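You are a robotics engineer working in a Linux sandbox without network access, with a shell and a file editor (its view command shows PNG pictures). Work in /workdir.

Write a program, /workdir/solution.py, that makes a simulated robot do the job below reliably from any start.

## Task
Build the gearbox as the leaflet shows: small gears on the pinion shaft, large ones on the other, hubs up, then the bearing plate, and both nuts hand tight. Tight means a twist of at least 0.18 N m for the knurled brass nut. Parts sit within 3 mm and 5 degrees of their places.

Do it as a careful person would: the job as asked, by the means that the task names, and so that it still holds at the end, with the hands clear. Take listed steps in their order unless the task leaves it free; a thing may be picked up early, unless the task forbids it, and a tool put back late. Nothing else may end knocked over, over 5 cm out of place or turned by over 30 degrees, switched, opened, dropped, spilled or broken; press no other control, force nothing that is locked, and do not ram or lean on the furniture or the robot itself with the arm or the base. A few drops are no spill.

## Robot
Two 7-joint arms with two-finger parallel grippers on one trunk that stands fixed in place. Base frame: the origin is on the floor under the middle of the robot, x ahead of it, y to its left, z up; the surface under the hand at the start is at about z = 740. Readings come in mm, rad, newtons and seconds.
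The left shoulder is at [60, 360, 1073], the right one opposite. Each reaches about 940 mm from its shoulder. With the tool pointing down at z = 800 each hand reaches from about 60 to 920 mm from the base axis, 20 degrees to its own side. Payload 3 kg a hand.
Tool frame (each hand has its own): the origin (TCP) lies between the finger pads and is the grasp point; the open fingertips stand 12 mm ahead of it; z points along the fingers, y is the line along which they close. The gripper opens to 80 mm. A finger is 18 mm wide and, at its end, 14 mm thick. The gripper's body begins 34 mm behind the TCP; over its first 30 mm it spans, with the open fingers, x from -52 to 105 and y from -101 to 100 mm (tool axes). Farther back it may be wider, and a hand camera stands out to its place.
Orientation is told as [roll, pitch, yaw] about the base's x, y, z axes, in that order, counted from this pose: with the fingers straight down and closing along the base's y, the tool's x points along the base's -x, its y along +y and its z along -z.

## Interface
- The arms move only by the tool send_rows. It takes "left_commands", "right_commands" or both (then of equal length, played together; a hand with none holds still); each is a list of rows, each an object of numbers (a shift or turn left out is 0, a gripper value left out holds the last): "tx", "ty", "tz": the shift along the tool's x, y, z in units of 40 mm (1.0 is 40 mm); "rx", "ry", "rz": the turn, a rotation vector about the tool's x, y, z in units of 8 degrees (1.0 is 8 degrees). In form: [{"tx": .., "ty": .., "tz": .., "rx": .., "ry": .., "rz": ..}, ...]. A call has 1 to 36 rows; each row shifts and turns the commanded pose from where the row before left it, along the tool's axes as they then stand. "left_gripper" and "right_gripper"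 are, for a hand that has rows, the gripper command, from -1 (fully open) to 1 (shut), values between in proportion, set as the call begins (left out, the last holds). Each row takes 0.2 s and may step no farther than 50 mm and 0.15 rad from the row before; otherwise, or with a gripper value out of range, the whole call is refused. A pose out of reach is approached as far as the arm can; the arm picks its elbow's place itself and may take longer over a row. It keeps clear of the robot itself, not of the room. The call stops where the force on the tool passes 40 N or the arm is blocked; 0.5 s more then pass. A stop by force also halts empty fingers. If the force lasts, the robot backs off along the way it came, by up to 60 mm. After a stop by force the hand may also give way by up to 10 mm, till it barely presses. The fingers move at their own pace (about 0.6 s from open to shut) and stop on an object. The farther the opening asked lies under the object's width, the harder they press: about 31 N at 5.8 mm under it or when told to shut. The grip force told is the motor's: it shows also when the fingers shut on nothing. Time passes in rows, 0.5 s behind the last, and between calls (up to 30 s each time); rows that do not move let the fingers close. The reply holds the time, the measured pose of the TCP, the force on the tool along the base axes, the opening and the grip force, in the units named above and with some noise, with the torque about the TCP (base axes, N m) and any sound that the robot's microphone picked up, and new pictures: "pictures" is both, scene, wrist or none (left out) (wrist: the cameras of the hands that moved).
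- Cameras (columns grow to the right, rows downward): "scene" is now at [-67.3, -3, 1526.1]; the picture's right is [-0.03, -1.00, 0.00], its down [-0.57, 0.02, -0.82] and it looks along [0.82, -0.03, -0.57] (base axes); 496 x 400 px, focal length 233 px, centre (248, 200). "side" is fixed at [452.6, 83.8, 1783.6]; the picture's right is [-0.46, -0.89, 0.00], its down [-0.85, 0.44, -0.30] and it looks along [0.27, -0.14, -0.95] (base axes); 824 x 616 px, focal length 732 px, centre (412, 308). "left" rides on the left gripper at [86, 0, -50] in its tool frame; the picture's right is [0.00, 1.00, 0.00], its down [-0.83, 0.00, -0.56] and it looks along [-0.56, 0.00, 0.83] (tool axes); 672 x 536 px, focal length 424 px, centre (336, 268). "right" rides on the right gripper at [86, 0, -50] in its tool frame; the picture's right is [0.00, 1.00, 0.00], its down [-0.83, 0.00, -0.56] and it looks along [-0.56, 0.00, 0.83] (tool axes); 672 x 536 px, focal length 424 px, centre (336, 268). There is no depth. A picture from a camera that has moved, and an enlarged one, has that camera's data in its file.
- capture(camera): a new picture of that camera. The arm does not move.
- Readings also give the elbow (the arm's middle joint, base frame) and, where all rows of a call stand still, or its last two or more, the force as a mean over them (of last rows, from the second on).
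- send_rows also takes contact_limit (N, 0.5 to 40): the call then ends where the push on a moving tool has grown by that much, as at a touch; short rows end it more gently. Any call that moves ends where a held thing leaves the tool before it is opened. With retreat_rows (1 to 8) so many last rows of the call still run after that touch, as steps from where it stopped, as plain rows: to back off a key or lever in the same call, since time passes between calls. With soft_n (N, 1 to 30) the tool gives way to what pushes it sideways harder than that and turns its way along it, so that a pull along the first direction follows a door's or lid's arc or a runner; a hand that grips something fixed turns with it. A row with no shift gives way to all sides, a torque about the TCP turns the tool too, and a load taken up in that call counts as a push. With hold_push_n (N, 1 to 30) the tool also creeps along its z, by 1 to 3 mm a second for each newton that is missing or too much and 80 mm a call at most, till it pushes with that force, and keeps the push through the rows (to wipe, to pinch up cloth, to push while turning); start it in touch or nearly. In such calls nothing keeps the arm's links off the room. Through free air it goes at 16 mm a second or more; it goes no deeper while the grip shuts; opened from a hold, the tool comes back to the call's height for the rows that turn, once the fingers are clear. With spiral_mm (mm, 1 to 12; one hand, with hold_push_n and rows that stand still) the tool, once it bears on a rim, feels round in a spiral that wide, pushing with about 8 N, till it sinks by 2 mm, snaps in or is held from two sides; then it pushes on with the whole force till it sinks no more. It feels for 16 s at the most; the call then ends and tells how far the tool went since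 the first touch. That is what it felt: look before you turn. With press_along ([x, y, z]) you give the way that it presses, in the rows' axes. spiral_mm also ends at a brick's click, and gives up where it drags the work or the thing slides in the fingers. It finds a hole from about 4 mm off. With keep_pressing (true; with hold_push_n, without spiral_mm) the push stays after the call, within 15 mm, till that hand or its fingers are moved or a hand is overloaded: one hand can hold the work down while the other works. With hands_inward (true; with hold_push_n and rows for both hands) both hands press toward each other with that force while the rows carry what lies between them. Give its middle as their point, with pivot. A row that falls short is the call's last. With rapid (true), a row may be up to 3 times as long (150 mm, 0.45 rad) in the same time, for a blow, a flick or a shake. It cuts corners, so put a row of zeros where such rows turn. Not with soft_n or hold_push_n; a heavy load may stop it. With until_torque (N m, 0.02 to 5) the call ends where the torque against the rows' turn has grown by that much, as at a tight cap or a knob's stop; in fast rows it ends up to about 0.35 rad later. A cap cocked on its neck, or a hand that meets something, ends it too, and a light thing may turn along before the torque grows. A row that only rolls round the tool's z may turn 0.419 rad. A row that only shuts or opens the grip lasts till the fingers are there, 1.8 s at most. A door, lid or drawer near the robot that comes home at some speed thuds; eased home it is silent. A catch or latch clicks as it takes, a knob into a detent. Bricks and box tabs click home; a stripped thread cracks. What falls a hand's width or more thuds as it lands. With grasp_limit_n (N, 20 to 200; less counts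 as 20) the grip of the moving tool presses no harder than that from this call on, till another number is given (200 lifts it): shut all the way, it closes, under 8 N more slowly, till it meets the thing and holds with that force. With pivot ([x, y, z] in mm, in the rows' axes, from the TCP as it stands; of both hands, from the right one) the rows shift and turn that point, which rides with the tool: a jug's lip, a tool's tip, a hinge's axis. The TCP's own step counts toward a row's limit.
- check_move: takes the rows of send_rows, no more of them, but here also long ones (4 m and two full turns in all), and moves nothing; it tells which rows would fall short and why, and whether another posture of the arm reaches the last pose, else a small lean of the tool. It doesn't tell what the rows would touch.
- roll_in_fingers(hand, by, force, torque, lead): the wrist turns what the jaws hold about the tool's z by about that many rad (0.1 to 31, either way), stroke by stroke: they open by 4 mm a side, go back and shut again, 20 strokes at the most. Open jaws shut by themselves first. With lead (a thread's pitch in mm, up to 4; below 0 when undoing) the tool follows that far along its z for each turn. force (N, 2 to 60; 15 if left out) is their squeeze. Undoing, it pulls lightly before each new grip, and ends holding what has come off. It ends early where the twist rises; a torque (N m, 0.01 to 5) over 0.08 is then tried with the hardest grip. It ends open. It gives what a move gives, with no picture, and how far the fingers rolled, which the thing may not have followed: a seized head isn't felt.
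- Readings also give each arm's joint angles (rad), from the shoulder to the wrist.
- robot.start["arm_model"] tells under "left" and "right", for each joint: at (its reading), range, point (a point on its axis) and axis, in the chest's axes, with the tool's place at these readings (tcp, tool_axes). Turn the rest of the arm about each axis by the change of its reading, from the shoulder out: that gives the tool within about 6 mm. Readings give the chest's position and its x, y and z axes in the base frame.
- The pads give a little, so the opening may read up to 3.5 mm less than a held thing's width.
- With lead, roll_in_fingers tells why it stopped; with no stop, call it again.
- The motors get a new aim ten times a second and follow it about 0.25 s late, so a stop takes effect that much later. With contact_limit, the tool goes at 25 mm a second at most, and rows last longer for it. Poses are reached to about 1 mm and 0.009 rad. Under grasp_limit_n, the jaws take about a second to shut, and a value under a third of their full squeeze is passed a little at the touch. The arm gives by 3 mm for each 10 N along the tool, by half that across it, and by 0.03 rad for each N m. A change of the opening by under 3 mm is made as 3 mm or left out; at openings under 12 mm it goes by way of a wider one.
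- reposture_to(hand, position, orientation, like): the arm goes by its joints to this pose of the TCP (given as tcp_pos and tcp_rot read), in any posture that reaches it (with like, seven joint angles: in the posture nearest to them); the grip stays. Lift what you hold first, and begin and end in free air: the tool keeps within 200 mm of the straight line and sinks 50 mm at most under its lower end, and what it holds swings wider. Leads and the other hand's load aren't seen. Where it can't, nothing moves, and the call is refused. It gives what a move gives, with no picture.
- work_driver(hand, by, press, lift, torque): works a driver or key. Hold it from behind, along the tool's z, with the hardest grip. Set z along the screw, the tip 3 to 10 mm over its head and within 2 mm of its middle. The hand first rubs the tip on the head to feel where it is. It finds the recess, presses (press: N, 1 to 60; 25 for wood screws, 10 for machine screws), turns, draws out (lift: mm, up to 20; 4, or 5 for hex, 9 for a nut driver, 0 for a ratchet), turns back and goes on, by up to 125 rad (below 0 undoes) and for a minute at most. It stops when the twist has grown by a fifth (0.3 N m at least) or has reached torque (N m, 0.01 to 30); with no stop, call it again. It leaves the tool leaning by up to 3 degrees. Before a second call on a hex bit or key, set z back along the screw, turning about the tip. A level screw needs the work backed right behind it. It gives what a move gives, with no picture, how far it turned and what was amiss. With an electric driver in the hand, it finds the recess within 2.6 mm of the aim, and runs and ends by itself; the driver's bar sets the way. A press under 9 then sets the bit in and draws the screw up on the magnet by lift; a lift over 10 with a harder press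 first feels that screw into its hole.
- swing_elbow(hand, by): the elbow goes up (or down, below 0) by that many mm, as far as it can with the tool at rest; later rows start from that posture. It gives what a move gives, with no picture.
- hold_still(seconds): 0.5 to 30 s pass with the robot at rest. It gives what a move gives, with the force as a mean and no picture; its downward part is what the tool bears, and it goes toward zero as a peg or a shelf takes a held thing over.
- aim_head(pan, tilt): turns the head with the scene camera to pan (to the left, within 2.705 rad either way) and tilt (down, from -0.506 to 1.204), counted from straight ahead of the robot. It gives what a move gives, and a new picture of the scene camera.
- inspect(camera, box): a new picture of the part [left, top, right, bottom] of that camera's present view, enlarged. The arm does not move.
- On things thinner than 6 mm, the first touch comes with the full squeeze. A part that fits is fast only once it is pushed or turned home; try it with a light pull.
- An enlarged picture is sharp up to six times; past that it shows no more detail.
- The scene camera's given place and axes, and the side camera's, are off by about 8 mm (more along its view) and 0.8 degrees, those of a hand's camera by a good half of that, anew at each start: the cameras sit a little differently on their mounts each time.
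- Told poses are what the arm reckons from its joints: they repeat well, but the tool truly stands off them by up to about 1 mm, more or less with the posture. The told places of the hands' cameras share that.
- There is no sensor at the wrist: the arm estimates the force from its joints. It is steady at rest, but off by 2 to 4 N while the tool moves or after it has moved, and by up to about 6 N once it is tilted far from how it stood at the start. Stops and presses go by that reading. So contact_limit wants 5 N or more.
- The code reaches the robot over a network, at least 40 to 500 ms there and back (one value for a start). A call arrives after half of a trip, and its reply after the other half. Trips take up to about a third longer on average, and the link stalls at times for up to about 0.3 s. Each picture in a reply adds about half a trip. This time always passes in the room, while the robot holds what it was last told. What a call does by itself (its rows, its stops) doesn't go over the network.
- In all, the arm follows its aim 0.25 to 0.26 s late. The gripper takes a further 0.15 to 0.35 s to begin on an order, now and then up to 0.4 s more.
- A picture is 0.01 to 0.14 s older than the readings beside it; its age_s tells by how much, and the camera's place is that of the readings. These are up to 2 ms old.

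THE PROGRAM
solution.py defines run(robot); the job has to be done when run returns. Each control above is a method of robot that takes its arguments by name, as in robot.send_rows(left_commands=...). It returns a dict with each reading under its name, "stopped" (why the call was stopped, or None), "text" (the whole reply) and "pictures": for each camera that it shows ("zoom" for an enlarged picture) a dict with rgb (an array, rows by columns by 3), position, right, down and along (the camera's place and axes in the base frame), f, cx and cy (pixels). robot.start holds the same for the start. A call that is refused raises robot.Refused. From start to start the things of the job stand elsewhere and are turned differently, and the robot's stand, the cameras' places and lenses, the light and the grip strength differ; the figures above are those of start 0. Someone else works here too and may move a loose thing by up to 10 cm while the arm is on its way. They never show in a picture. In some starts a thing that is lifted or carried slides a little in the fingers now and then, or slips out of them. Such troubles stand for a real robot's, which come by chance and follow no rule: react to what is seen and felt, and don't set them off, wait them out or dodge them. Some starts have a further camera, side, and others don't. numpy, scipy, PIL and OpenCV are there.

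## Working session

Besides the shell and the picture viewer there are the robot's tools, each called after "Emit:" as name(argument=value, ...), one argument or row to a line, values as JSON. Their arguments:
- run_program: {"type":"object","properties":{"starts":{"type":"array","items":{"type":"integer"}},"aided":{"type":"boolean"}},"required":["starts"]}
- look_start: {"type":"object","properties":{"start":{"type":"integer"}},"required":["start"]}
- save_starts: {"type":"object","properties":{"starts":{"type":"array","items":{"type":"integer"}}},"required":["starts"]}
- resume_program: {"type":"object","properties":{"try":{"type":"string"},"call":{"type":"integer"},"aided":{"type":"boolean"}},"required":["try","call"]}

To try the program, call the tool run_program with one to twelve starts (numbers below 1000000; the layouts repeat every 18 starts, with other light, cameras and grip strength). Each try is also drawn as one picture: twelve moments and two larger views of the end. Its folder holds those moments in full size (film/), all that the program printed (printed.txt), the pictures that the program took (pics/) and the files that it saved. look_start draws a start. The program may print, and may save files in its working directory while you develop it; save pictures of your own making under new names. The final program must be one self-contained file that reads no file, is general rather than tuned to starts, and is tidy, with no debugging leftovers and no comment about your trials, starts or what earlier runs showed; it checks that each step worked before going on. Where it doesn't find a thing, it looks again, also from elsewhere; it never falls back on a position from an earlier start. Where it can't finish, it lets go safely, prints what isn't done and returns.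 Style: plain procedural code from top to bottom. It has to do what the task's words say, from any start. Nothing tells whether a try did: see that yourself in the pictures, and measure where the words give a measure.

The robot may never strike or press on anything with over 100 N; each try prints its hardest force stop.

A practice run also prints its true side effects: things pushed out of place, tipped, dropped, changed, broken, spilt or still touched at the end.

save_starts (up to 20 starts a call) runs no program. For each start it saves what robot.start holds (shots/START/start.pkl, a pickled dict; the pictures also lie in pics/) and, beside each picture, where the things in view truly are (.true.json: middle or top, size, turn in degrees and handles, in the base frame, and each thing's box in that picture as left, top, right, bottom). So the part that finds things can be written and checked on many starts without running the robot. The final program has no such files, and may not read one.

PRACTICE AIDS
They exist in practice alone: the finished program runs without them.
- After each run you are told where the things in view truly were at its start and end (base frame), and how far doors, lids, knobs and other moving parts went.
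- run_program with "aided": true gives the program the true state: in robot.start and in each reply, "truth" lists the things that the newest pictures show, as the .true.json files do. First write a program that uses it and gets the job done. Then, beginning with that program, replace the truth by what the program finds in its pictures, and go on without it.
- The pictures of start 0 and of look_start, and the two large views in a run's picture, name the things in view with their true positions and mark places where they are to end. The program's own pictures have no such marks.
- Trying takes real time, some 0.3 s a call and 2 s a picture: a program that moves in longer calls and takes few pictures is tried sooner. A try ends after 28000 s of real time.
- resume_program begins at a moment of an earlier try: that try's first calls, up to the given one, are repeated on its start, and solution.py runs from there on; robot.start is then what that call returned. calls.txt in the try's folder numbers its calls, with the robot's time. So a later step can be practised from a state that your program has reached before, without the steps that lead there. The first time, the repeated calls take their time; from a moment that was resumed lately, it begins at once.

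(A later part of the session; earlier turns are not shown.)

```bash
cd /workdir && for d in runs/057*; do echo == $d; sed -n '/DROP/,$p' $d/log.txt | grep -v "silhouette\|sight\|search\|hold\|SOUND" | cut -c1-130 | head -28; done
```

```text
== runs/057_start0
88 #51 DROP splined shaft [806.1 -245.0 949.0] k -8 ((splined shaft (797.0 -213.0 801.0) 0))
102 #59 examine splined shaft [856.7 -211.0 750.0] False (((797.0 -213.0 801.0) -106.0 0))
112 #63 come down right splined shaft [795.9 -213.6 845.0] (-0.018 [0.000 -0.000 0.000]) room 13.13 (33.0 0)
132 #75 inserted splined shaft False 771.1 seat 771.0 entry 788.0 (-0.700 0.500 3.50) (TRUE (([-0.014 0.299 44.6] 0)))
140 #80   top 0.400
140 #80 come down right pinion shaft [855.1 -271.9 843.0] (-0.004 [-0.001 -0.150 0.000]) room 30.0 (33.0 0)
158 #92 DROP pinion shaft [847.2 -255.9 937.3] k -12 ((pinion shaft (925.0 -171.0 752.0) 95))
172 #100 examine pinion shaft [908.2 -159.2 750.0] True (((925.0 -171.0 752.0) -111.0 95))
172 #100 drag pinion shaft None
208 #108 examine pinion shaft [905.1 -160.8 750.0] True (((925.0 -171.0 752.0) -111.0 95))
208 #108 drag pinion shaft None
243 #116 examine pinion shaft [905.3 -161.3 750.0] True (((925.0 -171.0 752.0) -111.0 95))
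243 #116 drag pinion shaft None
280 #124 examine pinion shaft [905.8 -161.6 750.0] True (((925.0 -171.0 752.0) -111.0 95))
280 #124 drag pinion shaft None
317 #132 examine pinion shaft [905.2 -161.3 750.0] True (((925.0 -171.0 752.0) -111.0 95))
317 #132 drag pinion shaft None
337 #140 examine pinion shaft [905.0 -161.2 750.0] True (((925.0 -171.0 752.0) -111.0 95))
337 #140 drag pinion shaft None
374 #148 examine pinion shaft [905.2 -161.3 750.0] True (((925.0 -171.0 752.0) -111.0 95))
374 #148 drag pinion shaft None
408 #156 examine pinion shaft [905.1 -161.5 750.0] True (((925.0 -171.0 752.0) -111.0 95))
408 #156 drag pinion shaft None
444 #164 examine pinion shaft [905.4 -161.1 750.0] True (((925.0 -171.0 752.0) -111.0 95))
444 #164 drag pinion shaft None
481 #172 examine pinion shaft [905.3 -161.5 750.0] True (((925.0 -171.0 752.0) -111.0 95))
481 #172 drag pinion shaft None
519 #180 examine pinion shaft [905.2 -161.8 750.0] True (((925.0 -171.0 752.0) -111.0 95))
== runs/057_start11
88 #51 DROP splined shaft [837.0 -310.0 948.2] k -12 ((splined shaft (716.0 -296.0 749.0) 92))
102 #59 examine splined shaft [716.1 -295.4 750.0] True (((716.0 -296.0 749.0) -91.0 92))
102 #59 come down right splined shaft [678.5 -294.4 756.9] (3.13 [-0.007 -0.450 0.000]) room 14.14 (33.0 25)
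128 #70 inserted splined shaft True 787.8 seat 771.0 entry 788.0 (-1.80 -1.10 1.20) (TRUE (([29.3 0.192 24.5] 2)))
136 #71    STOP send_rows stopped in row 3 (right hand): it sank and bears again, or is held from two sides; the commanded pose is
136 #71   spiral 771.0 [748.4 -92.7 869.1] stopped in row 3 (right hand): it sank and bears again, or is held from two sides; the 
chest position: [0.1, 0.2, 1073.1]
chest axes: [[1.0, 0.0, 0.0], [0.0, 1.0, -0.0001], [0.0, 0.0001, 1.0]]
head pan, tilt: [0.023, 0.777]
stopped in row 3 (right hand): it sank and bears again, or is held from two sides; the commanded pose is now the measured one
137 #72 inserted splined shaft False 771.0 seat 771.0 entry 788.0 (-2.00 -0.700 6.80) (TRUE (([29.7 0.059 24.3] 2)))
146 #77   top 0.200
146 #77 come down right pinion shaft [849.5 -276.1 843.0] (-0.009 [0.000 -0.000 0.000]) room 30.0 (33.0 0)
164 #89 DROP pinion shaft [816.2 -187.0 938.0] k -8 ((pinion shaft (863.0 -219.0 752.0) 95))
179 #97 examine pinion shaft [861.1 -220.3 750.0] True (((863.0 -219.0 752.0) 87.0 95))
179 #97 drag pinion shaft [-41.6 17.22 0.000]
179 #97 come down right pinion shaft [882.3 -218.2 772.7] (0.056 [0.017 -0.300 0.000]) room 8.05 (0.000 0)
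196 #101   dragged [-39.4 16.81 -2.36] None
212 #110 examine pinion shaft [821.4 -203.6 750.0] True (((825.0 -204.0 752.0) 88.0 95))
212 #110 come down right pinion shaft [865.2 -202.5 756.3] (0.028 [0.008 -0.300 0.000]) room 4.35 (25.0 25)
228 #116 put down pinion shaft [670.0 -400.0 740.0] 0.030
251 #129 examine pinion shaft [638.6 -400.3 750.0] True (((651.0 -400.0 752.0) 88.0 95))
251 #129 come down right pinion shaft [694.2 -396.8 756.9] (0.062 [-0.028 0.449 0.000]) room 10.50 (33.0 25)
272 #137    STOP send_rows stopped in row 1 (right hand): the held thing left the tool; the commanded pose is now the measured one
272 #138 LOST pinion shaft [750.8 -45.6 901.5] ((pinion shaft (760.0 -46.0 827.0) 0) (splined shaft (760.0 -94.0 832.0) 0) (shaft 
288 #146 examine pinion shaft [854.4 -35.8 750.0] False (((760.0 -46.0 827.0) 122.0 0))
299 #150 come down right pinion shaft [760.3 -46.1 835.0] (0.907 [0.118 -0.092 0.000]) room 6.09 (33.0 0)
309 #155   touch [760.7 -45.6 849.3] (-0.300 -0.100 0.800)
== runs/057_start2
104 #51 DROP splined shaft [831.7 -257.9 947.8] k -9 ((splined shaft (857.0 -178.0 752.0) 94))
124 #59 examine splined shaft [858.6 -173.0 750.0] True (((857.0 -178.0 752.0) -20.00 94))
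124 #59 drag splined shaft None
158 #67 examine splined shaft [857.0 -174.3 750.0] True (((857.0 -178.0 752.0) -20.00 94))
158 #67 drag splined shaft None
192 #75 examine splined shaft [856.7 -175.3 750.0] True (((857.0 -178.0 752.0) -20.00 94))
192 #75 drag splined shaft None
228 #83 examine splined shaft [857.2 -174.0 750.0] True (((857.0 -178.0 752.0) -20.00 94))
228 #83 drag splined shaft None
260 #91 examine splined shaft [857.6 -173.0 750.0] True (((857.0 -178.0 752.0) -20.00 94))
260 #91 drag splined shaft None
295 #99 examine splined shaft [858.0 -173.8 750.0] True (((857.0 -178.0 752.0) -20.00 94))
295 #99 drag splined shaft None
331 #107 examine splined shaft [857.3 -174.7 750.0] True (((857.0 -178.0 752.0) -20.00 94))
331 #107 drag splined shaft None
366 #115 examine splined shaft [856.7 -175.2 750.0] True (((857.0 -178.0 752.0) -20.00 94))
366 #115 drag splined shaft None
403 #123 examine splined shaft [856.9 -175.1 750.0] True (((857.0 -178.0 752.0) -20.00 94))
403 #123 drag splined shaft None
437 #131 examine splined shaft [856.1 -177.9 750.0] True (((857.0 -178.0 752.0) -20.00 94))
437 #131 drag splined shaft None
473 #139 examine splined shaft [856.5 -175.8 750.0] True (((857.0 -178.0 752.0) -20.00 94))
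473 #139 drag splined shaft None
508 #147 examine splined shaft [855.6 -178.9 750.0] True (((857.0 -178.0 752.0) -20.00 94))
508 #147 drag splined shaft None
508 #148 FAILED the splined shaft could not be taken ((pinion shaft (843.0 -264.0 804.0) 0) (splined shaft (857.0 -178.0 752.0) 94
== runs/057_start4
85 #51 DROP splined shaft [830.2 -275.4 946.9] k -10 ((splined shaft (726.0 -294.0 749.0) 92))
98 #59 examine splined shaft [724.8 -294.1 750.0] True (((726.0 -294.0 749.0) -110.0 92))
98 #59 come down right splined shaft [692.0 -278.1 756.9] (2.70 [-0.191 -0.407 0.000]) room 9.77 (33.0 25)
122 #69 inserted splined shaft True 771.4 seat 771.0 entry 788.0 (0.500 -1.90 -2.80) (TRUE (([30.5 0.398 24.2] 0)))
130 #74   top 0.400
130 #74 come down right pinion shaft [869.7 -231.5 843.0] (0.043 [0.006 -0.150 0.000]) room 30.0 (33.0 0)
147 #86 DROP pinion shaft [850.0 -198.7 937.6] k -9 ((pinion shaft (837.0 -177.0 796.0) 0))
160 #94 examine pinion shaft [846.6 -172.0 750.0] False (((837.0 -177.0 796.0) -118.0 0))
177 #100 examine pinion shaft [902.2 -171.2 750.0] False (((837.0 -177.0 796.0) -118.0 0))
188 #104 come down right pinion shaft [837.0 -176.3 835.0] (0.118 [0.018 -0.149 0.000]) room 11.21 (33.0 0)
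207 #116 inserted pinion shaft False 771.2 seat 771.0 entry 788.0 (-0.400 -0.500 3.90) (TRUE (([5.84 -0.377 38.7] 0)))
215 #121   top 0.300
215 #122 FAILED the test is over ((pinion shaft (760.0 -46.0 827.0) 0) (splined shaft (760.0 -94.0 832.0) 0) (large red mark (604.
== runs/057_start6
86 #51 DROP splined shaft [843.9 -314.4 948.4] k -12 ((splined shaft (765.0 -297.0 752.0) 94))
100 #59 examine splined shaft [759.2 -295.4 750.0] True (((765.0 -297.0 752.0) 69.0 94))
100 #59 come down right splined shaft [730.2 -286.0 756.9] (2.83 [-0.136 -0.429 0.000]) room 5.25 (25.0 25)
124 #69 inserted splined shaft True 786.3 seat 771.0 entry 788.0 (2.20 5.10 1.40) (TRUE (([29.8 0.721 21.1] 2)))
130 #70    STOP send_rows stopped in row 3 (right hand): it sank and bears again, or is held from two sides; the commanded pose is
130 #70   spiral 769.7 [753.4 -92.2 868.0] stopped in row 3 (right hand): it sank and bears again, or is held from two sides; the 
chest position: [0.1, 0.1, 1072.9]
chest axes: [[1.0, 0.0, 0.0], [0.0, 1.0, 0.0], [0.0, 0.0, 1.0]]
head pan, tilt: [-0.094, 0.778]
stopped in row 3 (right hand): it sank and bears again, or is held from two sides; the commanded pose is now the measured one
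131 #71 inserted splined shaft False 769.6 seat 771.0 entry 788.0 (1.20 5.50 4.30) (TRUE (([30.1 -0.356 21.1] 2)))
140 #76   top -0.100
140 #76 come down right pinion shaft [847.4 -262.2 843.0] (0.009 [0.000 -0.000 0.000]) room 30.0 (33.0 0)
159 #88 DROP pinion shaft [818.1 -190.5 938.9] k -8 ((pinion shaft (976.0 -205.0 752.0) 95))
235 #130 FAILED the pinion shaft is not to be found ((pinion shaft (976.0 -205.0 752.0) 95) (splined shaft (760.0 -94.0 832.0) 0) 
== runs/057_start8
101 #51 DROP splined shaft [828.9 -295.1 947.3] k -11 ((splined shaft (739.0 -295.0 749.0) 92))
118 #59 examine splined shaft [735.8 -295.2 750.0] True (((739.0 -295.0 749.0) 96.0 92))
118 #59 come down right splined shaft [701.8 -298.4 756.9] (3.24 [0.044 -0.448 0.000]) room 9.98 (25.0 25)
147 #70 inserted splined shaft True 770.5 seat 771.0 entry 788.0 (-1.50 2.50 0.500) (TRUE (([30.1 -0.280 23.0] 1)))
156 #75   top 0.100
156 #75 come down right pinion shaft [841.7 -243.4 843.0] (0.033 [0.000 -0.000 0.000]) room 30.0 (33.0 0)
177 #87 DROP pinion shaft [819.4 -189.9 937.8] k -8 ((pinion shaft (896.0 -186.0 752.0) 95))
196 #95 examine pinion shaft [888.5 -187.6 750.0] True (((896.0 -186.0 752.0) -97.0 95))
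196 #95 drag pinion shaft None
218 #103 examine pinion shaft [886.5 -186.7 750.0] True (((896.0 -186.0 752.0) -97.0 95))
218 #103 drag pinion shaft None
239 #111 examine pinion shaft [885.9 -186.6 750.0] True (((896.0 -186.0 752.0) -97.0 95))
239 #111 drag pinion shaft None
261 #119 examine pinion shaft [885.3 -186.6 750.0] True (((896.0 -186.0 752.0) -97.0 95))
261 #119 drag pinion shaft None
282 #127 examine pinion shaft [885.2 -187.1 750.0] True (((896.0 -186.0 752.0) -97.0 95))
282 #127 drag pinion shaft None
304 #135 examine pinion shaft [885.4 -186.4 750.0] True (((896.0 -186.0 752.0) -97.0 95))
304 #135 drag pinion shaft None
326 #143 examine pinion shaft [886.1 -186.6 750.0] True (((896.0 -186.0 752.0) -97.0 95))
326 #143 drag pinion shaft None
347 #151 examine pinion shaft [886.5 -186.5 750.0] True (((896.0 -186.0 752.0) -97.0 95))
347 #151 drag pinion shaft None
370 #159 examine pinion shaft [885.8 -186.3 750.0] True (((896.0 -186.0 752.0) -97.0 95))
370 #159 drag pinion shaft None
392 #167 examine pinion shaft [885.5 -186.7 750.0] True (((896.0 -186.0 752.0) -97.0 95))
392 #167 drag pinion shaft None
413 #175 examine pinion shaft [886.3 -186.6 750.0] True (((896.0 -186.0 752.0) -97.0 95))
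```

```bash
cd /workdir && ls && wc -l src/*.py && cat src/a_head.py
```

```text
best_027.py
build.sh
cal.pkl
cal0.py
cal1.py
cal2.py
clean.py
d0.npy
ev.sh
geo.py
h18.py
holds.py
hv.py
lib0.py
lib1.py
list_truth.py
mk.sh
mkres.py
mont.py
off.py
pics
pk2png.py
prof0.py
prof1.py
prof2.py
rp.py
runs
shots
solution.py
src
src_014
src_019
src_027
src_052
src_056
start0
sub.py
t1.py
t10.py
t11.py
t12.py
t13.py
t14.py
t15.py
t16.py
t17.py
t18.py
t19.py
t2.py
t20.py
t21.py
t22.py
t23.py
t24.py
t25.py
t26.py
t27.py
t28.py
t29.py
t3.py
t30.py
t31.py
t4.py
t5.py
t6.py
t7.py
t8.py
t9.py
x0.py
x1.py
x2.py
x3.py
x4.py
x5.py
x6.py
x7.py
xr.py
  101 src/a_head.py
  217 src/b_see.py
  282 src/c_find.py
  248 src/d_move.py
  151 src/e_survey.py
  400 src/f_hold.py
  195 src/g_fit.py
   48 src/z_debug.py
 1642 total
"""Builds the gearbox of the leaflet: shafts, gears, bearing plate, nuts.

All lengths are in mm, in the robot's base frame. A pose is a pair (position, axes). A part's own
origin is the middle of its underside, with z along its bore; the plate's and the housing's origin
lies on the splined shaft's axis, with x towards the pinion shaft.
"""
import itertools

import cv2
import numpy as np
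from scipy import ndimage, optimize
from scipy.spatial.transform import Rotation

TABLE = 740.0
UP = np.array([0.0, 0.0, 1.0])
DOWN_AXES = np.diag([-1.0, 1.0, -1.0])
CAMERA = (86.0, 0.0, -50.0)  # a hand's camera, in tool axes
SIDE = {'left': 1.0, 'right': -1.0}
BENCH = (530.0, 940.0, -560.0, 480.0)  # x and y limits of where parts are looked for

# Places along the housing, and the heights of its features above the table.
SPLINED, PINION, STUDS = 0.0, 48.0, (-54.0, 92.0)
BEARING_TOP, POST_TOP, STUD_TOP = 48.0, 124.0, 150.0
IN_BLOCK, BLOCK_PITCH = TABLE + 8.0, 70.0  # the height of the shafts' feet in their block, and their spacing
THREAD_PITCH = 1.25

# grip: the width where a part is held. tips: how high over its underside the fingertips then are.
SHAFT = dict(kind='shaft', grip=15.0)
GEAR = dict(kind='gear', height=18.0, grip=24.5, tips=11.0)
PLATE = dict(kind='plate', radius=19.0, height=12.0, grip=21.5, tips=3.5)
NUT = dict(kind='nut', radius=13.0, height=14.0, grip=25.0, tips=3.0)
HOUSING = dict(kind='housing')

# The parts in the leaflet's order. seat: place along the housing and height of the underside.
PARTS = {
    'splined shaft': dict(SHAFT, radius=10.5, height=122.0, seat=(SPLINED, 31.0), collars=[(10.5, 17, 20)]),
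    'pinion shaft': dict(SHAFT, radius=15.0, height=112.0, seat=(PINION, 31.0), collars=[(14, 20, 29), (10, 17, 38)]),
    'large red gear': dict(GEAR, paint='red', radius=37.0, seat=(SPLINED, 51.0)),
    'large yellow gear': dict(GEAR, paint='yellow', radius=33.0, seat=(SPLINED, 69.0)),
    'small yellow gear': dict(GEAR, paint='yellow', radius=19.0, seat=(PINION, 69.0)),
    'large green gear': dict(GEAR, paint='green', radius=30.0, seat=(SPLINED, 87.0)),
    'small green gear': dict(GEAR, paint='green', radius=22.0, seat=(PINION, 87.0)),
    'large blue gear': dict(GEAR, paint='blue', radius=28.0, seat=(SPLINED, 105.0)),
    'small blue gear': dict(GEAR, paint='blue', radius=24.0, seat=(PINION, 105.0)),
    'bearing plate': dict(PLATE, seat=(SPLINED, POST_TOP)),
    'first nut': dict(NUT, seat=(STUDS[0], 134.0)),
    'second nut': dict(NUT, seat=(STUDS[1], 134.0)),
}

state = {}  # what is known of the robot and the bench


def upturned(part):
    """The shape of a gear or nut that lies on its head. blur: by how much its edges may stray."""
    if part['kind'] == 'gear':
        return dict(part, kind='upturned gear', grip=2 * part['radius'] - 1, tips=6.0, blur=0.5)
    return dict(part, kind='upturned nut', blur=0.6)


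# ---------------------------------------------------------------- geometry

def turned(rotvec):
    return Rotation.from_rotvec(rotvec).as_matrix()


def rotvec_of(axes):
    return Rotation.from_matrix(axes).as_rotvec()


def unit(v):
    return v / np.linalg.norm(v, axis=-1, keepdims=True)


def circle(count):
    angles = np.arange(count) * 2 * np.pi / count
    return np.stack([np.cos(angles), np.sin(angles), 0 * angles], axis=1)


def placed(pose, points):
    return pose[0] + np.asarray(points, float) @ pose[1].T


def combined(outer, inner):
    return placed(outer, inner[0]), outer[1] @ inner[1]


def inverted(pose):
    return -pose[0] @ pose[1], pose[1].T


def flat_pose(x, y, z=TABLE, yaw=0.0):
    return np.array([x, y, z], float), turned(UP * yaw)


def yaw_of(pose):
    return np.arctan2(pose[1][1, 0], pose[1][0, 0])


def gap(a, b):
    return np.hypot(a[0] - b[0], a[1] - b[1])
```

```bash
cd /workdir && cat src/f_hold.py
```

```text
# ---------------------------------------------------------------- picking up and putting down

PLAY = dict(gear=(0.4, 0.4, 1.5, 0.01, 0.01, 1e-5), nut=(0.15, 0.15, 1.5, 0.005, 0.005, 1e-5),
            plate=(1.0, 1.0, 2.0, 0.05, 0.05, 0.03))  # likely shifts and turns of a part in the fingers


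def grip_point(part, height=0.0):
    return np.array([PINION / 2 if part['kind'] == 'plate' else 0.0, 0.0, height])


def grasp_pose(part, pose, axes, opening, aside=0.0):
    """The tool's pose that puts the fingertips on both sides of the part or, if they are shut, on its top.

    aside: how far from the middle of the pads the part then is.
    """
    if part['kind'] == 'shaft':
        return placed(pose, grip_point(part, part['height'] - 17)), axes
    slope, most = axes[2, 0], max(5, abs(aside))
    tip = axes @ (np.clip(aside - 10 * slope, -most, most), 0, 12)
    lowest = 12 * axes[2, 2] - 9.5 * abs(slope) - 12 * abs(axes[2, 1])
    middle = placed(pose, grip_point(part, part['tips'] if opening else part['height']))
    return middle - (tip[0], tip[1], lowest), axes


def in_sight(part, pose, tool, solids):
    """Tells whether the tool's camera sees the middle of the part's top steeply enough, and past the solids."""
    tops, eyes = placed(pose, circle(4) * 6 + grip_point(part, part['height'])), placed(tool, [CAMERA] * 4)
    return unit(eyes - tops)[0, 2] > 0.42 and clearance(np.linspace(tops, eyes, 25), solids) > 0


def grasps_to_try(hand, part, pose, way):
    """The asides, pitches, rolls and yaws that a way of grasping allows."""
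    yaws = middle_yaw(hand, pose[0]) + np.arange(-2.6, 2.61, 0.1)
    pitches = np.array([0, 1, -1, 2, -2, 3, -3, 4, -4]) * 0.15
    if way == 'on top':
        return (0, 5, -5, 9, -9), pitches, (0,), yaws
    if part['kind'] in ('plate', 'lying shaft', 'aslant'):
        yaws = yaw_of(pose) + np.array([0, np.pi])
    rolls, lying = (0, 0.06, -0.06, 0.12, -0.12), part['kind'] == 'lying shaft'
    if way == 'any':
        return ((0, 25, -25), pitches[:5], rolls, yaws) if lying else ((0, 4, -4), pitches, rolls, yaws)
    if lying:  # only if it lies level: near its top, with the fingers pointing towards its foot
        return (25,), (-0.45, -0.6) if abs(part['inner'][1][2, 2]) < 0.12 else (), (0,), yaws[:1]
    return (0,), pitches if part['kind'] == 'shaft' else (0,), (0,), yaws


def plan_grasp(hand, name, pose, way, shifts=((0, 0, 0),)):
    """The best grasp of a part at the pose, or None. It has to leave the hand room at all the shifts.

    way: 'fitting', 'any' or, with shut fingers, 'on top'.
    """
    part, solids = state['shapes'][name], obstacles(but=name)
    liked = -SIDE[hand] * 0.8 if way == 'fitting' and part['kind'] != 'shaft' else 0.0
    least, best = 1.5 if way == 'on top' else 4.0, None
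    for opening, narrow in ((0.0, 0),) if way == 'on top' else ((part['grip'] + 18, 0), (part['grip'] + 10, 2)):
        opening = min(opening, 80.0)
        body = hand_points((opening, min(part['grip'], opening)))
        for aside, pitch, roll, yaw in itertools.product(*grasps_to_try(hand, part, pose, way)):
            ideal = 10 - narrow - min(abs(aside), 9) - 16 * abs(pitch) - 40 * abs(roll) - 0.7 * abs(yaw - liked)
            if best is not None and ideal <= best['merit']:
                continue
            grasp = tool_axes(yaw, pitch, roll), opening, aside
            tool = grasp_pose(part, pose, *grasp)
            steep = tool[1][:, 2] @ pose[1][:, 2] < -0.8  # or else the part could not be set down level
            room = 30.0 if steep and in_reach(hand, tool) and in_reach(hand, (tool[0] + shifts[-1], tool[1])) else 0
            for shift in shifts:
                room = room > least and min(room, clearance(placed(tool, body) + shift, solids))
            if room > least:
                blind = 'inner' not in part and not in_sight(part, pose, raised(tool, 70), solids)
                merit = ideal - max(10 - room, 0) - 2 * max(6 - room, 0) - 8 * blind
                if not (blind and way == 'fitting') and (best is None or merit > best['merit']):
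                    best = dict(hand=hand, merit=merit, room=room, grasp=grasp, opening=opening)
    return best


def either_hand(name, pose, *way):
    plans = [plan_grasp(hand, name, pose, *way) for hand in SIDE]
    return max(filter(None, plans), key=lambda plan: plan['merit'], default=None)


def sight(hand, name):
    """Looks at a part from where the hand is and brings its pose up to date, or forgets it if it does not show."""
    part, view, pose = state['shapes'][name], look(hand), state['poses'].pop(name)
    if part['kind'] == 'shaft':
        pose = standing_shaft([view] + state['block views'], part, spots_around(pose[0], 0, 3))
        if pose is not None and fit([view], part, pose, [1e-3] * 6, spans=(1.0,))[1] > 0.3:
            state['poses'][name] = pose
        return
    if PARTS[name]['kind'] == 'nut':
        part, pose, agree = fit_nut(view, pose)
    else:
        pose, agree = fit([view], part, pose, on_level(part))
    log('  sight', name, part['kind'], pose[0], agree)
    if agree > 0.55:
        state['poses'][name], state['shapes'][name] = pose, part
    else:
        keep(view, 'unseen')
        note_parts(view, name)


def note_touch(hand):
    """Marks the way of the fingertips as blocked, so that the next grasp goes another way."""
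    log('  touch', tool_pose(hand)[0], state['reply'][hand + '_ft_force'])
    state['touches'] += list(placed(tool_pose(hand), [(0, side * (opening_of(hand) / 2 + 7), 12) for side in (-1, 1)]))


def come_down_to(name, plan):
    """Lowers the fingers to a part, with two looks on the way. Tells whether they are there."""
    part, hand = state['shapes'][name], plan['hand']

    def over(height):
        return raised(grasp_pose(part, state['poses'][name], *plan['grasp']), height)

    use(hand)
    log('come down', hand, name, over(0)[0], yaw_and_lean(hand, over(0)), 'room', plan['room'], plan['grasp'][1:])
    planned = state['poses'][name]
    for height in (70, 40 if part['kind'] == 'shaft' else 22):
        stopped = travel(hand, over(height), opening=plan['opening']) if height == 70 else feel_down(hand, over(height))
        if 'inner' not in part and in_sight(part, planned, tool_pose(hand), obstacles(but=name)):
            sight(hand, name)
        as_planned = name in state['poses'] and gap(state['poses'][name][0], planned[0]) < 3
        if stopped and as_planned:
            note_touch(hand)
        if stopped or not as_planned or state['shapes'][name]['kind'] != part['kind']:
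            log('  again', height, stopped)
            return False
    if feel_down(hand, over(0 if plan['opening'] else 2)) and tool_pose(hand)[0][2] > over(3)[0][2]:
        note_touch(hand)
        return False
    return True


def lift_clear(hand):
    move(hand, raised(tool_pose(hand), 60))


def check_hold(hand):
    """Looks how the part sits in the fingers. Gives how far it has slid down, or None if it has left them."""
    name, hold = state['held'][hand]
    part, view = state['shapes'][name], look(hand)
    if opening_of(hand) < part['grip'] - 4:
        del state['held'][hand]
        log('LOST', name, tool_pose(hand)[0], [t for t in truth_all() or [] if name.split()[1] in t[0] or 'nut' in name and 'brass' in t[0]])
        return None
    if part['kind'] not in PLAY:
        log('  hold', name, hold[0], truth_hold(hand, name))
        return 0.0
    expected = combined(view['tool'], hold)
    pose, agree = max((fit([view], part, raised(expected, -slide), PLAY[part['kind']], (view['tool'][0], np.eye(3)),
                           (2.0, 1.2, 1.0)) for slide in (0.0, 2.5, 5.0, 7.5)), key=lambda found: found[1])
    log('  hold', name, combined(inverted(view['tool']), pose)[0], 'was', hold[0], agree, opening_of(hand), truth_hold(hand, name))
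    keep(view, 'hold', agree < 0.6 or abs(expected[0][2] - pose[0][2]) > 2)
    if agree < 0.45:
        return np.inf
    state['held'][hand] = name, combined(inverted(view['tool']), pose)
    return expected[0][2] - pose[0][2]


def pick(name, plan):
    """Tries to take a part from where it was last seen. Tells whether the hand now holds it well."""
    part, hand = state['shapes'][name], plan['hand']
    there = come_down_to(name, plan)
    if there and abs(set_opening(hand, 0) - part['grip']) < 2.5:
        hold = combined(inverted(tool_pose(hand)), state['poses'].pop(name))
        hold[0][1] -= placed(hold, grip_point(part, part['height'] - 5))[1]
        state['held'][hand], state['touches'] = (name, hold), []
        move(hand, raised(aim_of(hand), 35 if part['kind'] == 'shaft' else 25), step=10.0)
        slid = check_hold(hand)
        if slid is not None and slid > 2.5:
            put_down(hand)
        return hand in state['held']
    if there:
        log('  width', opening_of(hand))
        set_opening(hand, plan['opening'])
        del state['poses'][name]
    lift_clear(hand)
    return False


def way_out(name):
    """A shift that takes a hemmed-in part to where it can be taken, or at least nearer, and a plan for it."""
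    part, pose, solids = state['shapes'][name], state['poses'][name], obstacles(but=name)
    body, ways = placed(pose, footprint(part)), []
    for shift in np.vstack([circle(16) * distance for distance in (45, 70, 100)]):
        rooms = np.array([clearance(body + t * shift, solids) for t in np.linspace(0, 1, 12)])
        if rooms.min() > min(rooms[0] - 0.5, 2) and body[:, 0].min() + shift[0] > BENCH[0] + 20:
            grasps = [either_hand(name, (pose[0] + t * shift, pose[1]), 'any') for t in (0.75, 1.0)]
            if all(grasp is not None and grasp['room'] > 6 for grasp in grasps):
                ways.append((100 + rooms.clip(0, 20).mean() - 0.08 * np.linalg.norm(shift), shift))
            elif shift[0] < 1:
                ways.append((rooms.clip(0, 20).mean() - 0.2 * shift[0], shift))
    for _, shift in sorted(ways, key=lambda way: -way[0]):
        plan = either_hand(name, pose, 'on top', np.linspace(0, 1, 8)[:, None] * shift)
        if plan is not None:
            return shift, plan
    return None, None


def drag_clear(name):
    """Draws a part that no hand can take to a freer place, with shut fingers pressed on its top."""
    pose, (shift, plan) = state['poses'][name], way_out(name)
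    log('drag', name, shift)
    if shift is None:
        forget_round(pose[0], 80)
        state['touches'] = []
        return
    hand = plan['hand']
    if come_down_to(name, plan):
        start = aim_of(hand)
        rows = rows_along([start] + poses_between(hand, start, (start[0] + shift, start[1]), 4.0))
        press(hand, [{}] * 6 + rows, 8.0, contact_limit=25.0)
        log('  dragged', tool_pose(hand)[0] - start[0], state['reply']['stopped'])
        state['poses'][name], state['touches'] = (pose[0] + (tool_pose(hand)[0] - start[0]) * (1, 1, 0), pose[1]), []
    lift_clear(hand)


def tool_for(hand, position, yaw):
    """The tool's pose that stands the held part upright at the position, with the tool at about this yaw."""
    hold = state['held'][hand][1]
    axes = tool_axes(yaw)
    axes = turned(turn_onto(axes @ hold[1][:, 2], UP)) @ axes
    return position - axes @ hold[0], axes


def underside(hand):
    return combined(tool_pose(hand), state['held'][hand][1])[0][2]


def let_go(hand, spare):
    name, hold = state['held'].pop(hand)
    state['poses'][name] = combined(tool_pose(hand), hold)
    set_opening(hand, min(state['shapes'][name]['grip'] + spare, 80.0))


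def free_spot(hand, shunned):
    """A place and yaw on the bench where the held part has room, within the right hand's upright reach."""
    name, hold = state['held'][hand]
    part, solids, here = state['shapes'][name], obstacles(), tool_pose(hand)
    yaws = yaw_and_lean(hand, here)[0] + np.array([0, 0.5, -0.5, 1.0, -1.0, 1.57, -1.57])
    places = []
    for spot in level_grid(TABLE, (BENCH[0] + 40, 720, -400, 240), 10.0).reshape(-1, 3):
        if gap(spot, shoulder('right')) < 760 and all(gap(spot, point) > distance for point, distance in shunned):
            room = clearance(spot + circle(16) * part['radius'], solids)
            places += [(room - 0.02 * gap(spot, here[0]) - 3 * abs(yaw - yaws[0]), spot, yaw) for yaw in yaws if room > 8]
    for _, spot, yaw in sorted(places, key=lambda place: -place[0]):
        tool = tool_for(hand, spot, yaw)
        body = np.vstack([hand_points(45), load_points(hand)])
        on_bench = placed(tool, load_points(hand))[:, 0].min() > BENCH[0]
        if on_bench and in_reach(hand, tool) and clearance(placed(tool, body), solids) > 8:
            if plan_grasp('right', name, combined(tool, hold), 'fitting') is not None:
                return spot, yaw
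    raise RuntimeError(f'there is no room on the bench for the {name}')


def carry(hand, goal):
    """Takes the held part to the goal. Gives what check_hold gives there."""
    stopped = travel(hand, goal)
    slid = check_hold(hand)
    if stopped and slid is not None:
        raise RuntimeError(f'the {state["held"][hand][0]} met something on its way')
    return slid


def put_down(hand, *shunned):
    """Sets the held part on a free spot of the bench, or a shaft where it stood. shunned: (point, distance)."""
    name = state['held'][hand][0]
    shaft = state['shapes'][name]['kind'] == 'shaft'
    for _ in range(4):
        spot, yaw = (state['stood'][name], 0.0) if shaft else free_spot(hand, shunned)
        log('put down', name, spot, yaw)
        if carry(hand, tool_for(hand, spot + (35 if shaft else 26) * UP, yaw)) is None:
            return
        feel_down(hand, tool_for(hand, spot, yaw), 6.0)
        if hand in state['held'] and underside(hand) < spot[2] + 8:
            let_go(hand, 16.0)
            state['poses'][name] = flat_pose(*spot, yaw_of(state['poses'][name]))
            lift_clear(hand)
            return
        shunned += ((spot, 60),)
        move(hand, raised(tool_pose(hand), 30))
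    raise RuntimeError(f'the {name} cannot be set down')


def turn_over(giver):
    """Passes an upturned part to the other hand, which takes it from the opposite side and so has it upright."""
    taker, name = other_hand(giver), state['held'][giver][0]
    part, middle = PARTS[name], np.array([610.0, 0.0, 875.0])
    opening, base = min(part['grip'] + 20, 80.0), flat_pose(0, 0, -part['height'] / 2)
    upright = {giver: tool_for(giver, base[0], np.pi / 4), taker: grasp_pose(part, base, tool_axes(np.pi / 4), opening)}
    meeting = {hand: (middle, turned((-SIDE[hand] * np.pi / 2, 0, 0))) for hand in SIDE}  # the tools face each other

    def level(hand, back):
        return combined(meeting[hand], raised(upright[hand], back))

    def waiting(hand):
        return middle + (0, 200 * SIDE[hand], 0), tool_axes(np.pi / 4)

    log('turn over', name, giver)
    if carry(giver, waiting(giver)) is None:
        return
    travel(taker, waiting(taker), opening=opening)
    stopped = move(giver, level(giver, 100), level(giver, 0))
    if check_hold(giver) is not None and not stopped and not move(taker, level(taker, 120), level(taker, 30)):
        feel_down(taker, level(taker, 0), 7.0)
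        log('  meeting', [(tool_pose(hand)[0], state['reply'][hand + '_ft_force']) for hand in SIDE], state['reply']['stopped'])
        if abs(set_opening(taker, 0) - part['grip']) < 2.5:
            let_go(giver, 20.0)
            del state['poses'][name]
            state['held'][taker] = name, combined(inverted(upright[taker]), base)
            state['shapes'][name] = part
        else:
            set_opening(taker, opening)
        log('  passed', [(opening_of(hand), state['reply'][hand + '_ft_force']) for hand in SIDE])
    state['working'] = holder = taker if taker in state['held'] else giver
    for hand in (other_hand(holder), holder):
        move(hand, level(hand, 100), waiting(hand))
    park(other_hand(holder))


def make_room(name):
    """Takes the nearest loose part away from a hemmed-in one. Tells whether there was one to take."""
    poses, room = state['poses'], 140 if PARTS[name]['kind'] == 'shaft' else 60
    place = poses[name][0]
    others = [other for other in loose_parts() if other != name and other in poses and PARTS[other]['kind'] != 'shaft']
    for other in sorted(others, key=lambda other: gap(poses[other][0], place)):
        plan = either_hand(other, poses[other], 'any') if gap(poses[other][0], place) < room else None
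        if plan is not None:
            log('make room', name, other)
            if pick(other, plan):
                put_down(plan['hand'], (place, room + 20))
            return True
    return False


def examine(name, spot):
    """Looks from three sides at an unknown thing, to tell whether it is the part and how it lies."""
    hand, views = min(SIDE, key=lambda side: gap(spot, shoulder(side))), []
    for turn in (-1.3, 0.0, 1.3):
        views.append(look_from(hand, spot + 170 * UP, middle_yaw(hand, spot) + turn))
        keep(views[-1], 'examine')
        note_parts(views[-1], name)
        if name in state['poses']:
            return
    pose = None if PARTS[name]['kind'] == 'plate' else fit_silhouette(views, PARTS[name], spot)
    log('examine', name, spot, pose is not None, truth_of(name))
    if pose is not None:
        state['shapes'][name], state['poses'][name] = fallen(PARTS[name], pose)


def search(name):
    """Looks for a part: round the hand that was after it, then over the whole bench."""
    hand, examined = state['working'], []
    state['shapes'][name] = PARTS[name]
    (x, y, _), yaw = tool_pose(hand)[0], yaw_and_lean(hand, tool_pose(hand))[0]
    stances = [(hand, ((x, y, 950), turn, -0.3)) for turn in (yaw, -0.8 * SIDE[hand])]
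    stances += [(side, stance) for side in sorted(SIDE, key=lambda side: side != hand)
                for stance in SURVEY[side] + WIDER_SURVEY[side]]
    for side, stance in stances:
        view = look_from(side, *stance)
        note_parts(view, name)
        log('search', name, side, stance, name in state['poses'], spot_strangers(view))
        for spot in spot_strangers(view):
            if name not in state['poses'] and all(gap(spot, other) > 25 for other in examined):
                examine(name, spot)
                examined.append(spot)
        if name not in state['poses'] and PARTS[name]['kind'] == 'shaft':
            find_shafts([view])
        if name in state['poses']:
            return
        keep(view, 'search')
    raise RuntimeError(f'the {name} is not to be found')


def fetch(name):
    """Gets a part into the right hand, in a grasp that suits its fitting; if need be it is first moved for that."""
    for _ in range(12):
        if name not in state['poses']:
            search(name)
        pose, kind = state['poses'][name], state['shapes'][name]['kind']
        plan = plan_grasp('right', name, pose, 'fitting') if kind in (PARTS[name]['kind'], 'lying shaft') else None
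        if plan is not None:
            if pick(name, plan):
                return
        elif kind == 'shaft':
            raise RuntimeError(f'the right hand cannot get at the {name}')
        else:
            plan = either_hand(name, pose, 'any')
            if plan is None:
                if not make_room(name):
                    drag_clear(name)
            elif pick(name, plan):
                if kind.startswith('upturned'):
                    turn_over(plan['hand'])
                for hand in list(state['held']):
                    put_down(hand)
        if kind in ('lying shaft', 'aslant'):  # it may have rolled or tipped
            state['poses'].pop(name, None)
    raise RuntimeError(f'the {name} could not be taken')
```

```bash
cd /workdir && cat src/g_fit.py
```

```text
# ---------------------------------------------------------------- fitting

TIGHT = 0.18  # N m


def seat_of(name):
    x, height = PARTS[name]['seat']
    return combined(state['housing'], flat_pose(x, 0, height))


def housing_yaw():
    return yaw_of(state['housing'])


def shaft_top(x):
    return max(TABLE + part['seat'][1] + part['height'] for part in PARTS.values()
               if part['kind'] == 'shaft' and part['seat'][0] == x)


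def entry_height(part):
    """The height of the part's underside where it first meets what it goes onto or into."""
    if part['kind'] == 'shaft':
        return TABLE + BEARING_TOP
    return TABLE + STUD_TOP if part['kind'] == 'nut' else shaft_top(part['seat'][0])


def thread_on(name):
    """Lowers the held part onto its shaft or stud, or into its bearing. Tells whether it went."""
    part, seat, entry = PARTS[name], seat_of(name), entry_height(PARTS[name])
    yaw = housing_yaw() - (np.pi / 2 if part['kind'] == 'shaft' else 0)

    def at(z):
        position = np.array([seat[0][0], seat[0][1], z])
        if part['kind'] == 'plate':
            return combined((position, seat[1]), inverted(state['held']['right'][1]))
        return tool_for('right', position, yaw)

    if carry('right', at(entry + 15)) in (None, np.inf):
        return False
    move('right', at(entry + 6), step=10.0)
    lowest = seat[0][2] - 3
    if part['kind'] != 'shaft':
        lowest = max(lowest, shaft_top(SPLINED) - 31 - at(0)[0][2])  # the palm stays over the shafts' tops
    enough = entry - dict(shaft=7, gear=20, plate=22, nut=5)[part['kind']]
    goal = at(lowest)
    for width in (0, 3, 5):
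        if width:
            press('right', [{}] * 3, 8.0, spiral_mm=width)
            log('  spiral', underside('right'), tool_pose('right')[0], state['reply']['stopped'], state['reply']['text'][-300:])
            goal = raised(tool_pose('right'), lowest - underside('right'))
        feel_down('right', goal, 6.0 if part['kind'] == 'nut' else 8.0)
        log('inserted', name, bool(state['reply']['stopped']), underside('right'), 'seat', seat[0][2], 'entry', entry, state['reply']['right_ft_force'], truth_hold('right', name))
        if opening_of('right') < part['grip'] - 4 or underside('right') < enough:
            return True
    move('right', raised(tool_pose('right'), entry + 15 - underside('right')), step=10.0)
    return False


def twist_nut(tool, torque):
    """Gives a nut one stroke with the hardest grip. Tells whether the twist rose to the torque."""
    move('right', tool)
    set_opening('right', 0)
    stopped = send('right', [dict(rz=0.5)] * 24, until_torque=torque)['stopped']
    log('  twist', torque, stopped and stopped[:60], state['reply']['right_finger_force'], tool_pose('right')[0], truth_now('brass'))
    state['aim']['right'] = None
    set_opening('right', 40)
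    return stopped is not None


def tighten(name, over):
    """Runs down a nut that stands this far over its seat. Tells whether it came tight."""

    def tool():
        return raised((seat_of(name)[0], tool_axes(housing_yaw())), max(over, 0) + 19)  # the tips clear the plate

    if gap(tool()[0], tool_pose('right')[0]) > 6:
        travel('right', raised(tool(), 25), opening=40)
    for _ in range(10):
        feel_down('right', tool())
        state['aim']['right'] = None
        reply = command('roll_in_fingers', hand='right', by=31, force=15, torque=0.08, lead=THREAD_PITCH)
        log('  roll', over, reply['stopped'], reply.get('fingers rolled'), tool_pose('right')[0], reply['stopped'] and truth_now('brass'))
        over -= reply['fingers rolled'] * THREAD_PITCH / (2 * np.pi)
        if (reply['stopped'] or over < -1) and twist_nut(tool(), TIGHT + 0.06):
            twist_nut(tool(), 2.5 * TIGHT)  # on to where the pads slip, or the nut has had enough
            return True
    return False


def touch_top(point):
    """Feels down onto a point with shut fingers. Gives how much higher the touch came."""
    tool = point + 12 * UP, tool_axes(0.0)
    travel('right', raised(tool, 25), opening=0)
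    feel_down('right', raised(tool, -8), 10.0)
    over = tool_pose('right')[0][2] - tool[0][2]
    move('right', raised(tool, 30))
    return over


def height_over_seat(name):
    """How far over its seat the part is, or None if it is not on that place."""
    part, seat = PARTS[name], seat_of(name)
    if part['kind'] == 'shaft':
        over = touch_top(placed(seat, (0, 0, part['height'])))
        log('  top', over)
        return over if over > -4 else None
    fits = []
    for offset, yaw in (((-45, 0, 205), 0.0), ((-40, -35, 225), 0.6), ((-40, 35, 225), -0.6)):
        view = look_from('right', seat[0] * (1, 1, 0) + TABLE * UP + offset, yaw, 0.1)
        for height in np.arange(0, entry_height(part) - seat[0][2] + 2, 3.0):
            pose, agree = fit([view], part, raised(seat, height), (0.5, 0.5, 2, 0.02, 0.02, 1e-5), spans=(1.5, 1.0))
            fits.append((agree, pose[0][2] - seat[0][2]))
        agree, over = max(fits)
        log('  seated', name, agree, over, truth_of(name))
        if agree > 0.45 and abs(over) < 2.5:
            break
        keep(view, 'seated')
    return over if agree > 0.45 else None


def rock_shaft(x):
    """Turns a shaft to and fro by its top, so that the gears on it find their way down."""
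    top = placed(state['housing'], (x, 0, shaft_top(x) - TABLE + 4))
    travel('right', (top + 30 * UP, tool_axes(housing_yaw())), opening=40)
    feel_down('right', (top, tool_axes(housing_yaw())))
    set_opening('right', 0)
    for turn in (-0.5, 0.4, 0.0):
        move('right', (top, tool_axes(housing_yaw() + turn)), until_torque=0.3)
    set_opening('right', 40)


def reframe(shape, frame):
    """Reckons with the part in the right hand as this shape, whose origin lies at frame in the former one."""
    name, hold = state['held']['right']
    state['held']['right'], state['shapes'][name] = (name, combined(hold, frame)), shape


def fit_part(name):
    """Tries to bring a part to its seat. Tells whether it sits there."""
    part, seat = PARTS[name], seat_of(name)
    fetch(name)
    taken = state['shapes'][name]
    inner = taken.get('inner', flat_pose(0, 0, 0))
    reframe(part, inner)
    if not thread_on(name):
        if 'right' in state['held']:
            reframe(taken, inverted(inner))
            put_down('right')
        return False
    over = min(underside('right') - seat[0][2], 10)
    let_go('right', 12.0)
    state['poses'][name] = seat
    for _ in range(4):
        tight = part['kind'] != 'nut' or tighten(name, over)
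        lift_clear('right')
        over = height_over_seat(name)
        if over is None:
            del state['poses'][name]
            return False
        if tight and abs(over) < 2.5:
            return True
        if part['kind'] == 'gear':
            rock_shaft(part['seat'][0])
        elif part['kind'] == 'plate':
            touch_top(placed(seat, grip_point(part, part['height'] + over)))
    raise RuntimeError(f'the {name} does not go home')


def hands_clear():
    for hand in list(state['held']):
        put_down(hand)
    for hand in SIDE:
        park(hand)


def run(robot):
    state.update(robot=robot, reply=robot.start, aim={}, held={}, poses={}, shapes=dict(PARTS), fitted=[],
                 leaflet=[], touches=[], stood={},
                 mount={hand: np.zeros(6) for hand in SIDE}, gains={hand: np.ones(3) for hand in SIDE})
    try:
        learn_bench()
        log('poses', {name: pose[0] for name, pose in state['poses'].items()})
        for name in PARTS:
            if not any(fit_part(name) for _ in range(6)):
                raise RuntimeError(f'the {name} could not be fitted')
            state['fitted'].append(name)
    except (RuntimeError, robot.Refused) as why:
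        log('FAILED', why, truth_all())
        print(f'Stopped, as {why}. Not fitted:', ', '.join(name for name in PARTS if name not in state['fitted']))
    try:
        hands_clear()
    except (RuntimeError, robot.Refused) as why:
        print(f'The hands are not clear, as {why}.')
```

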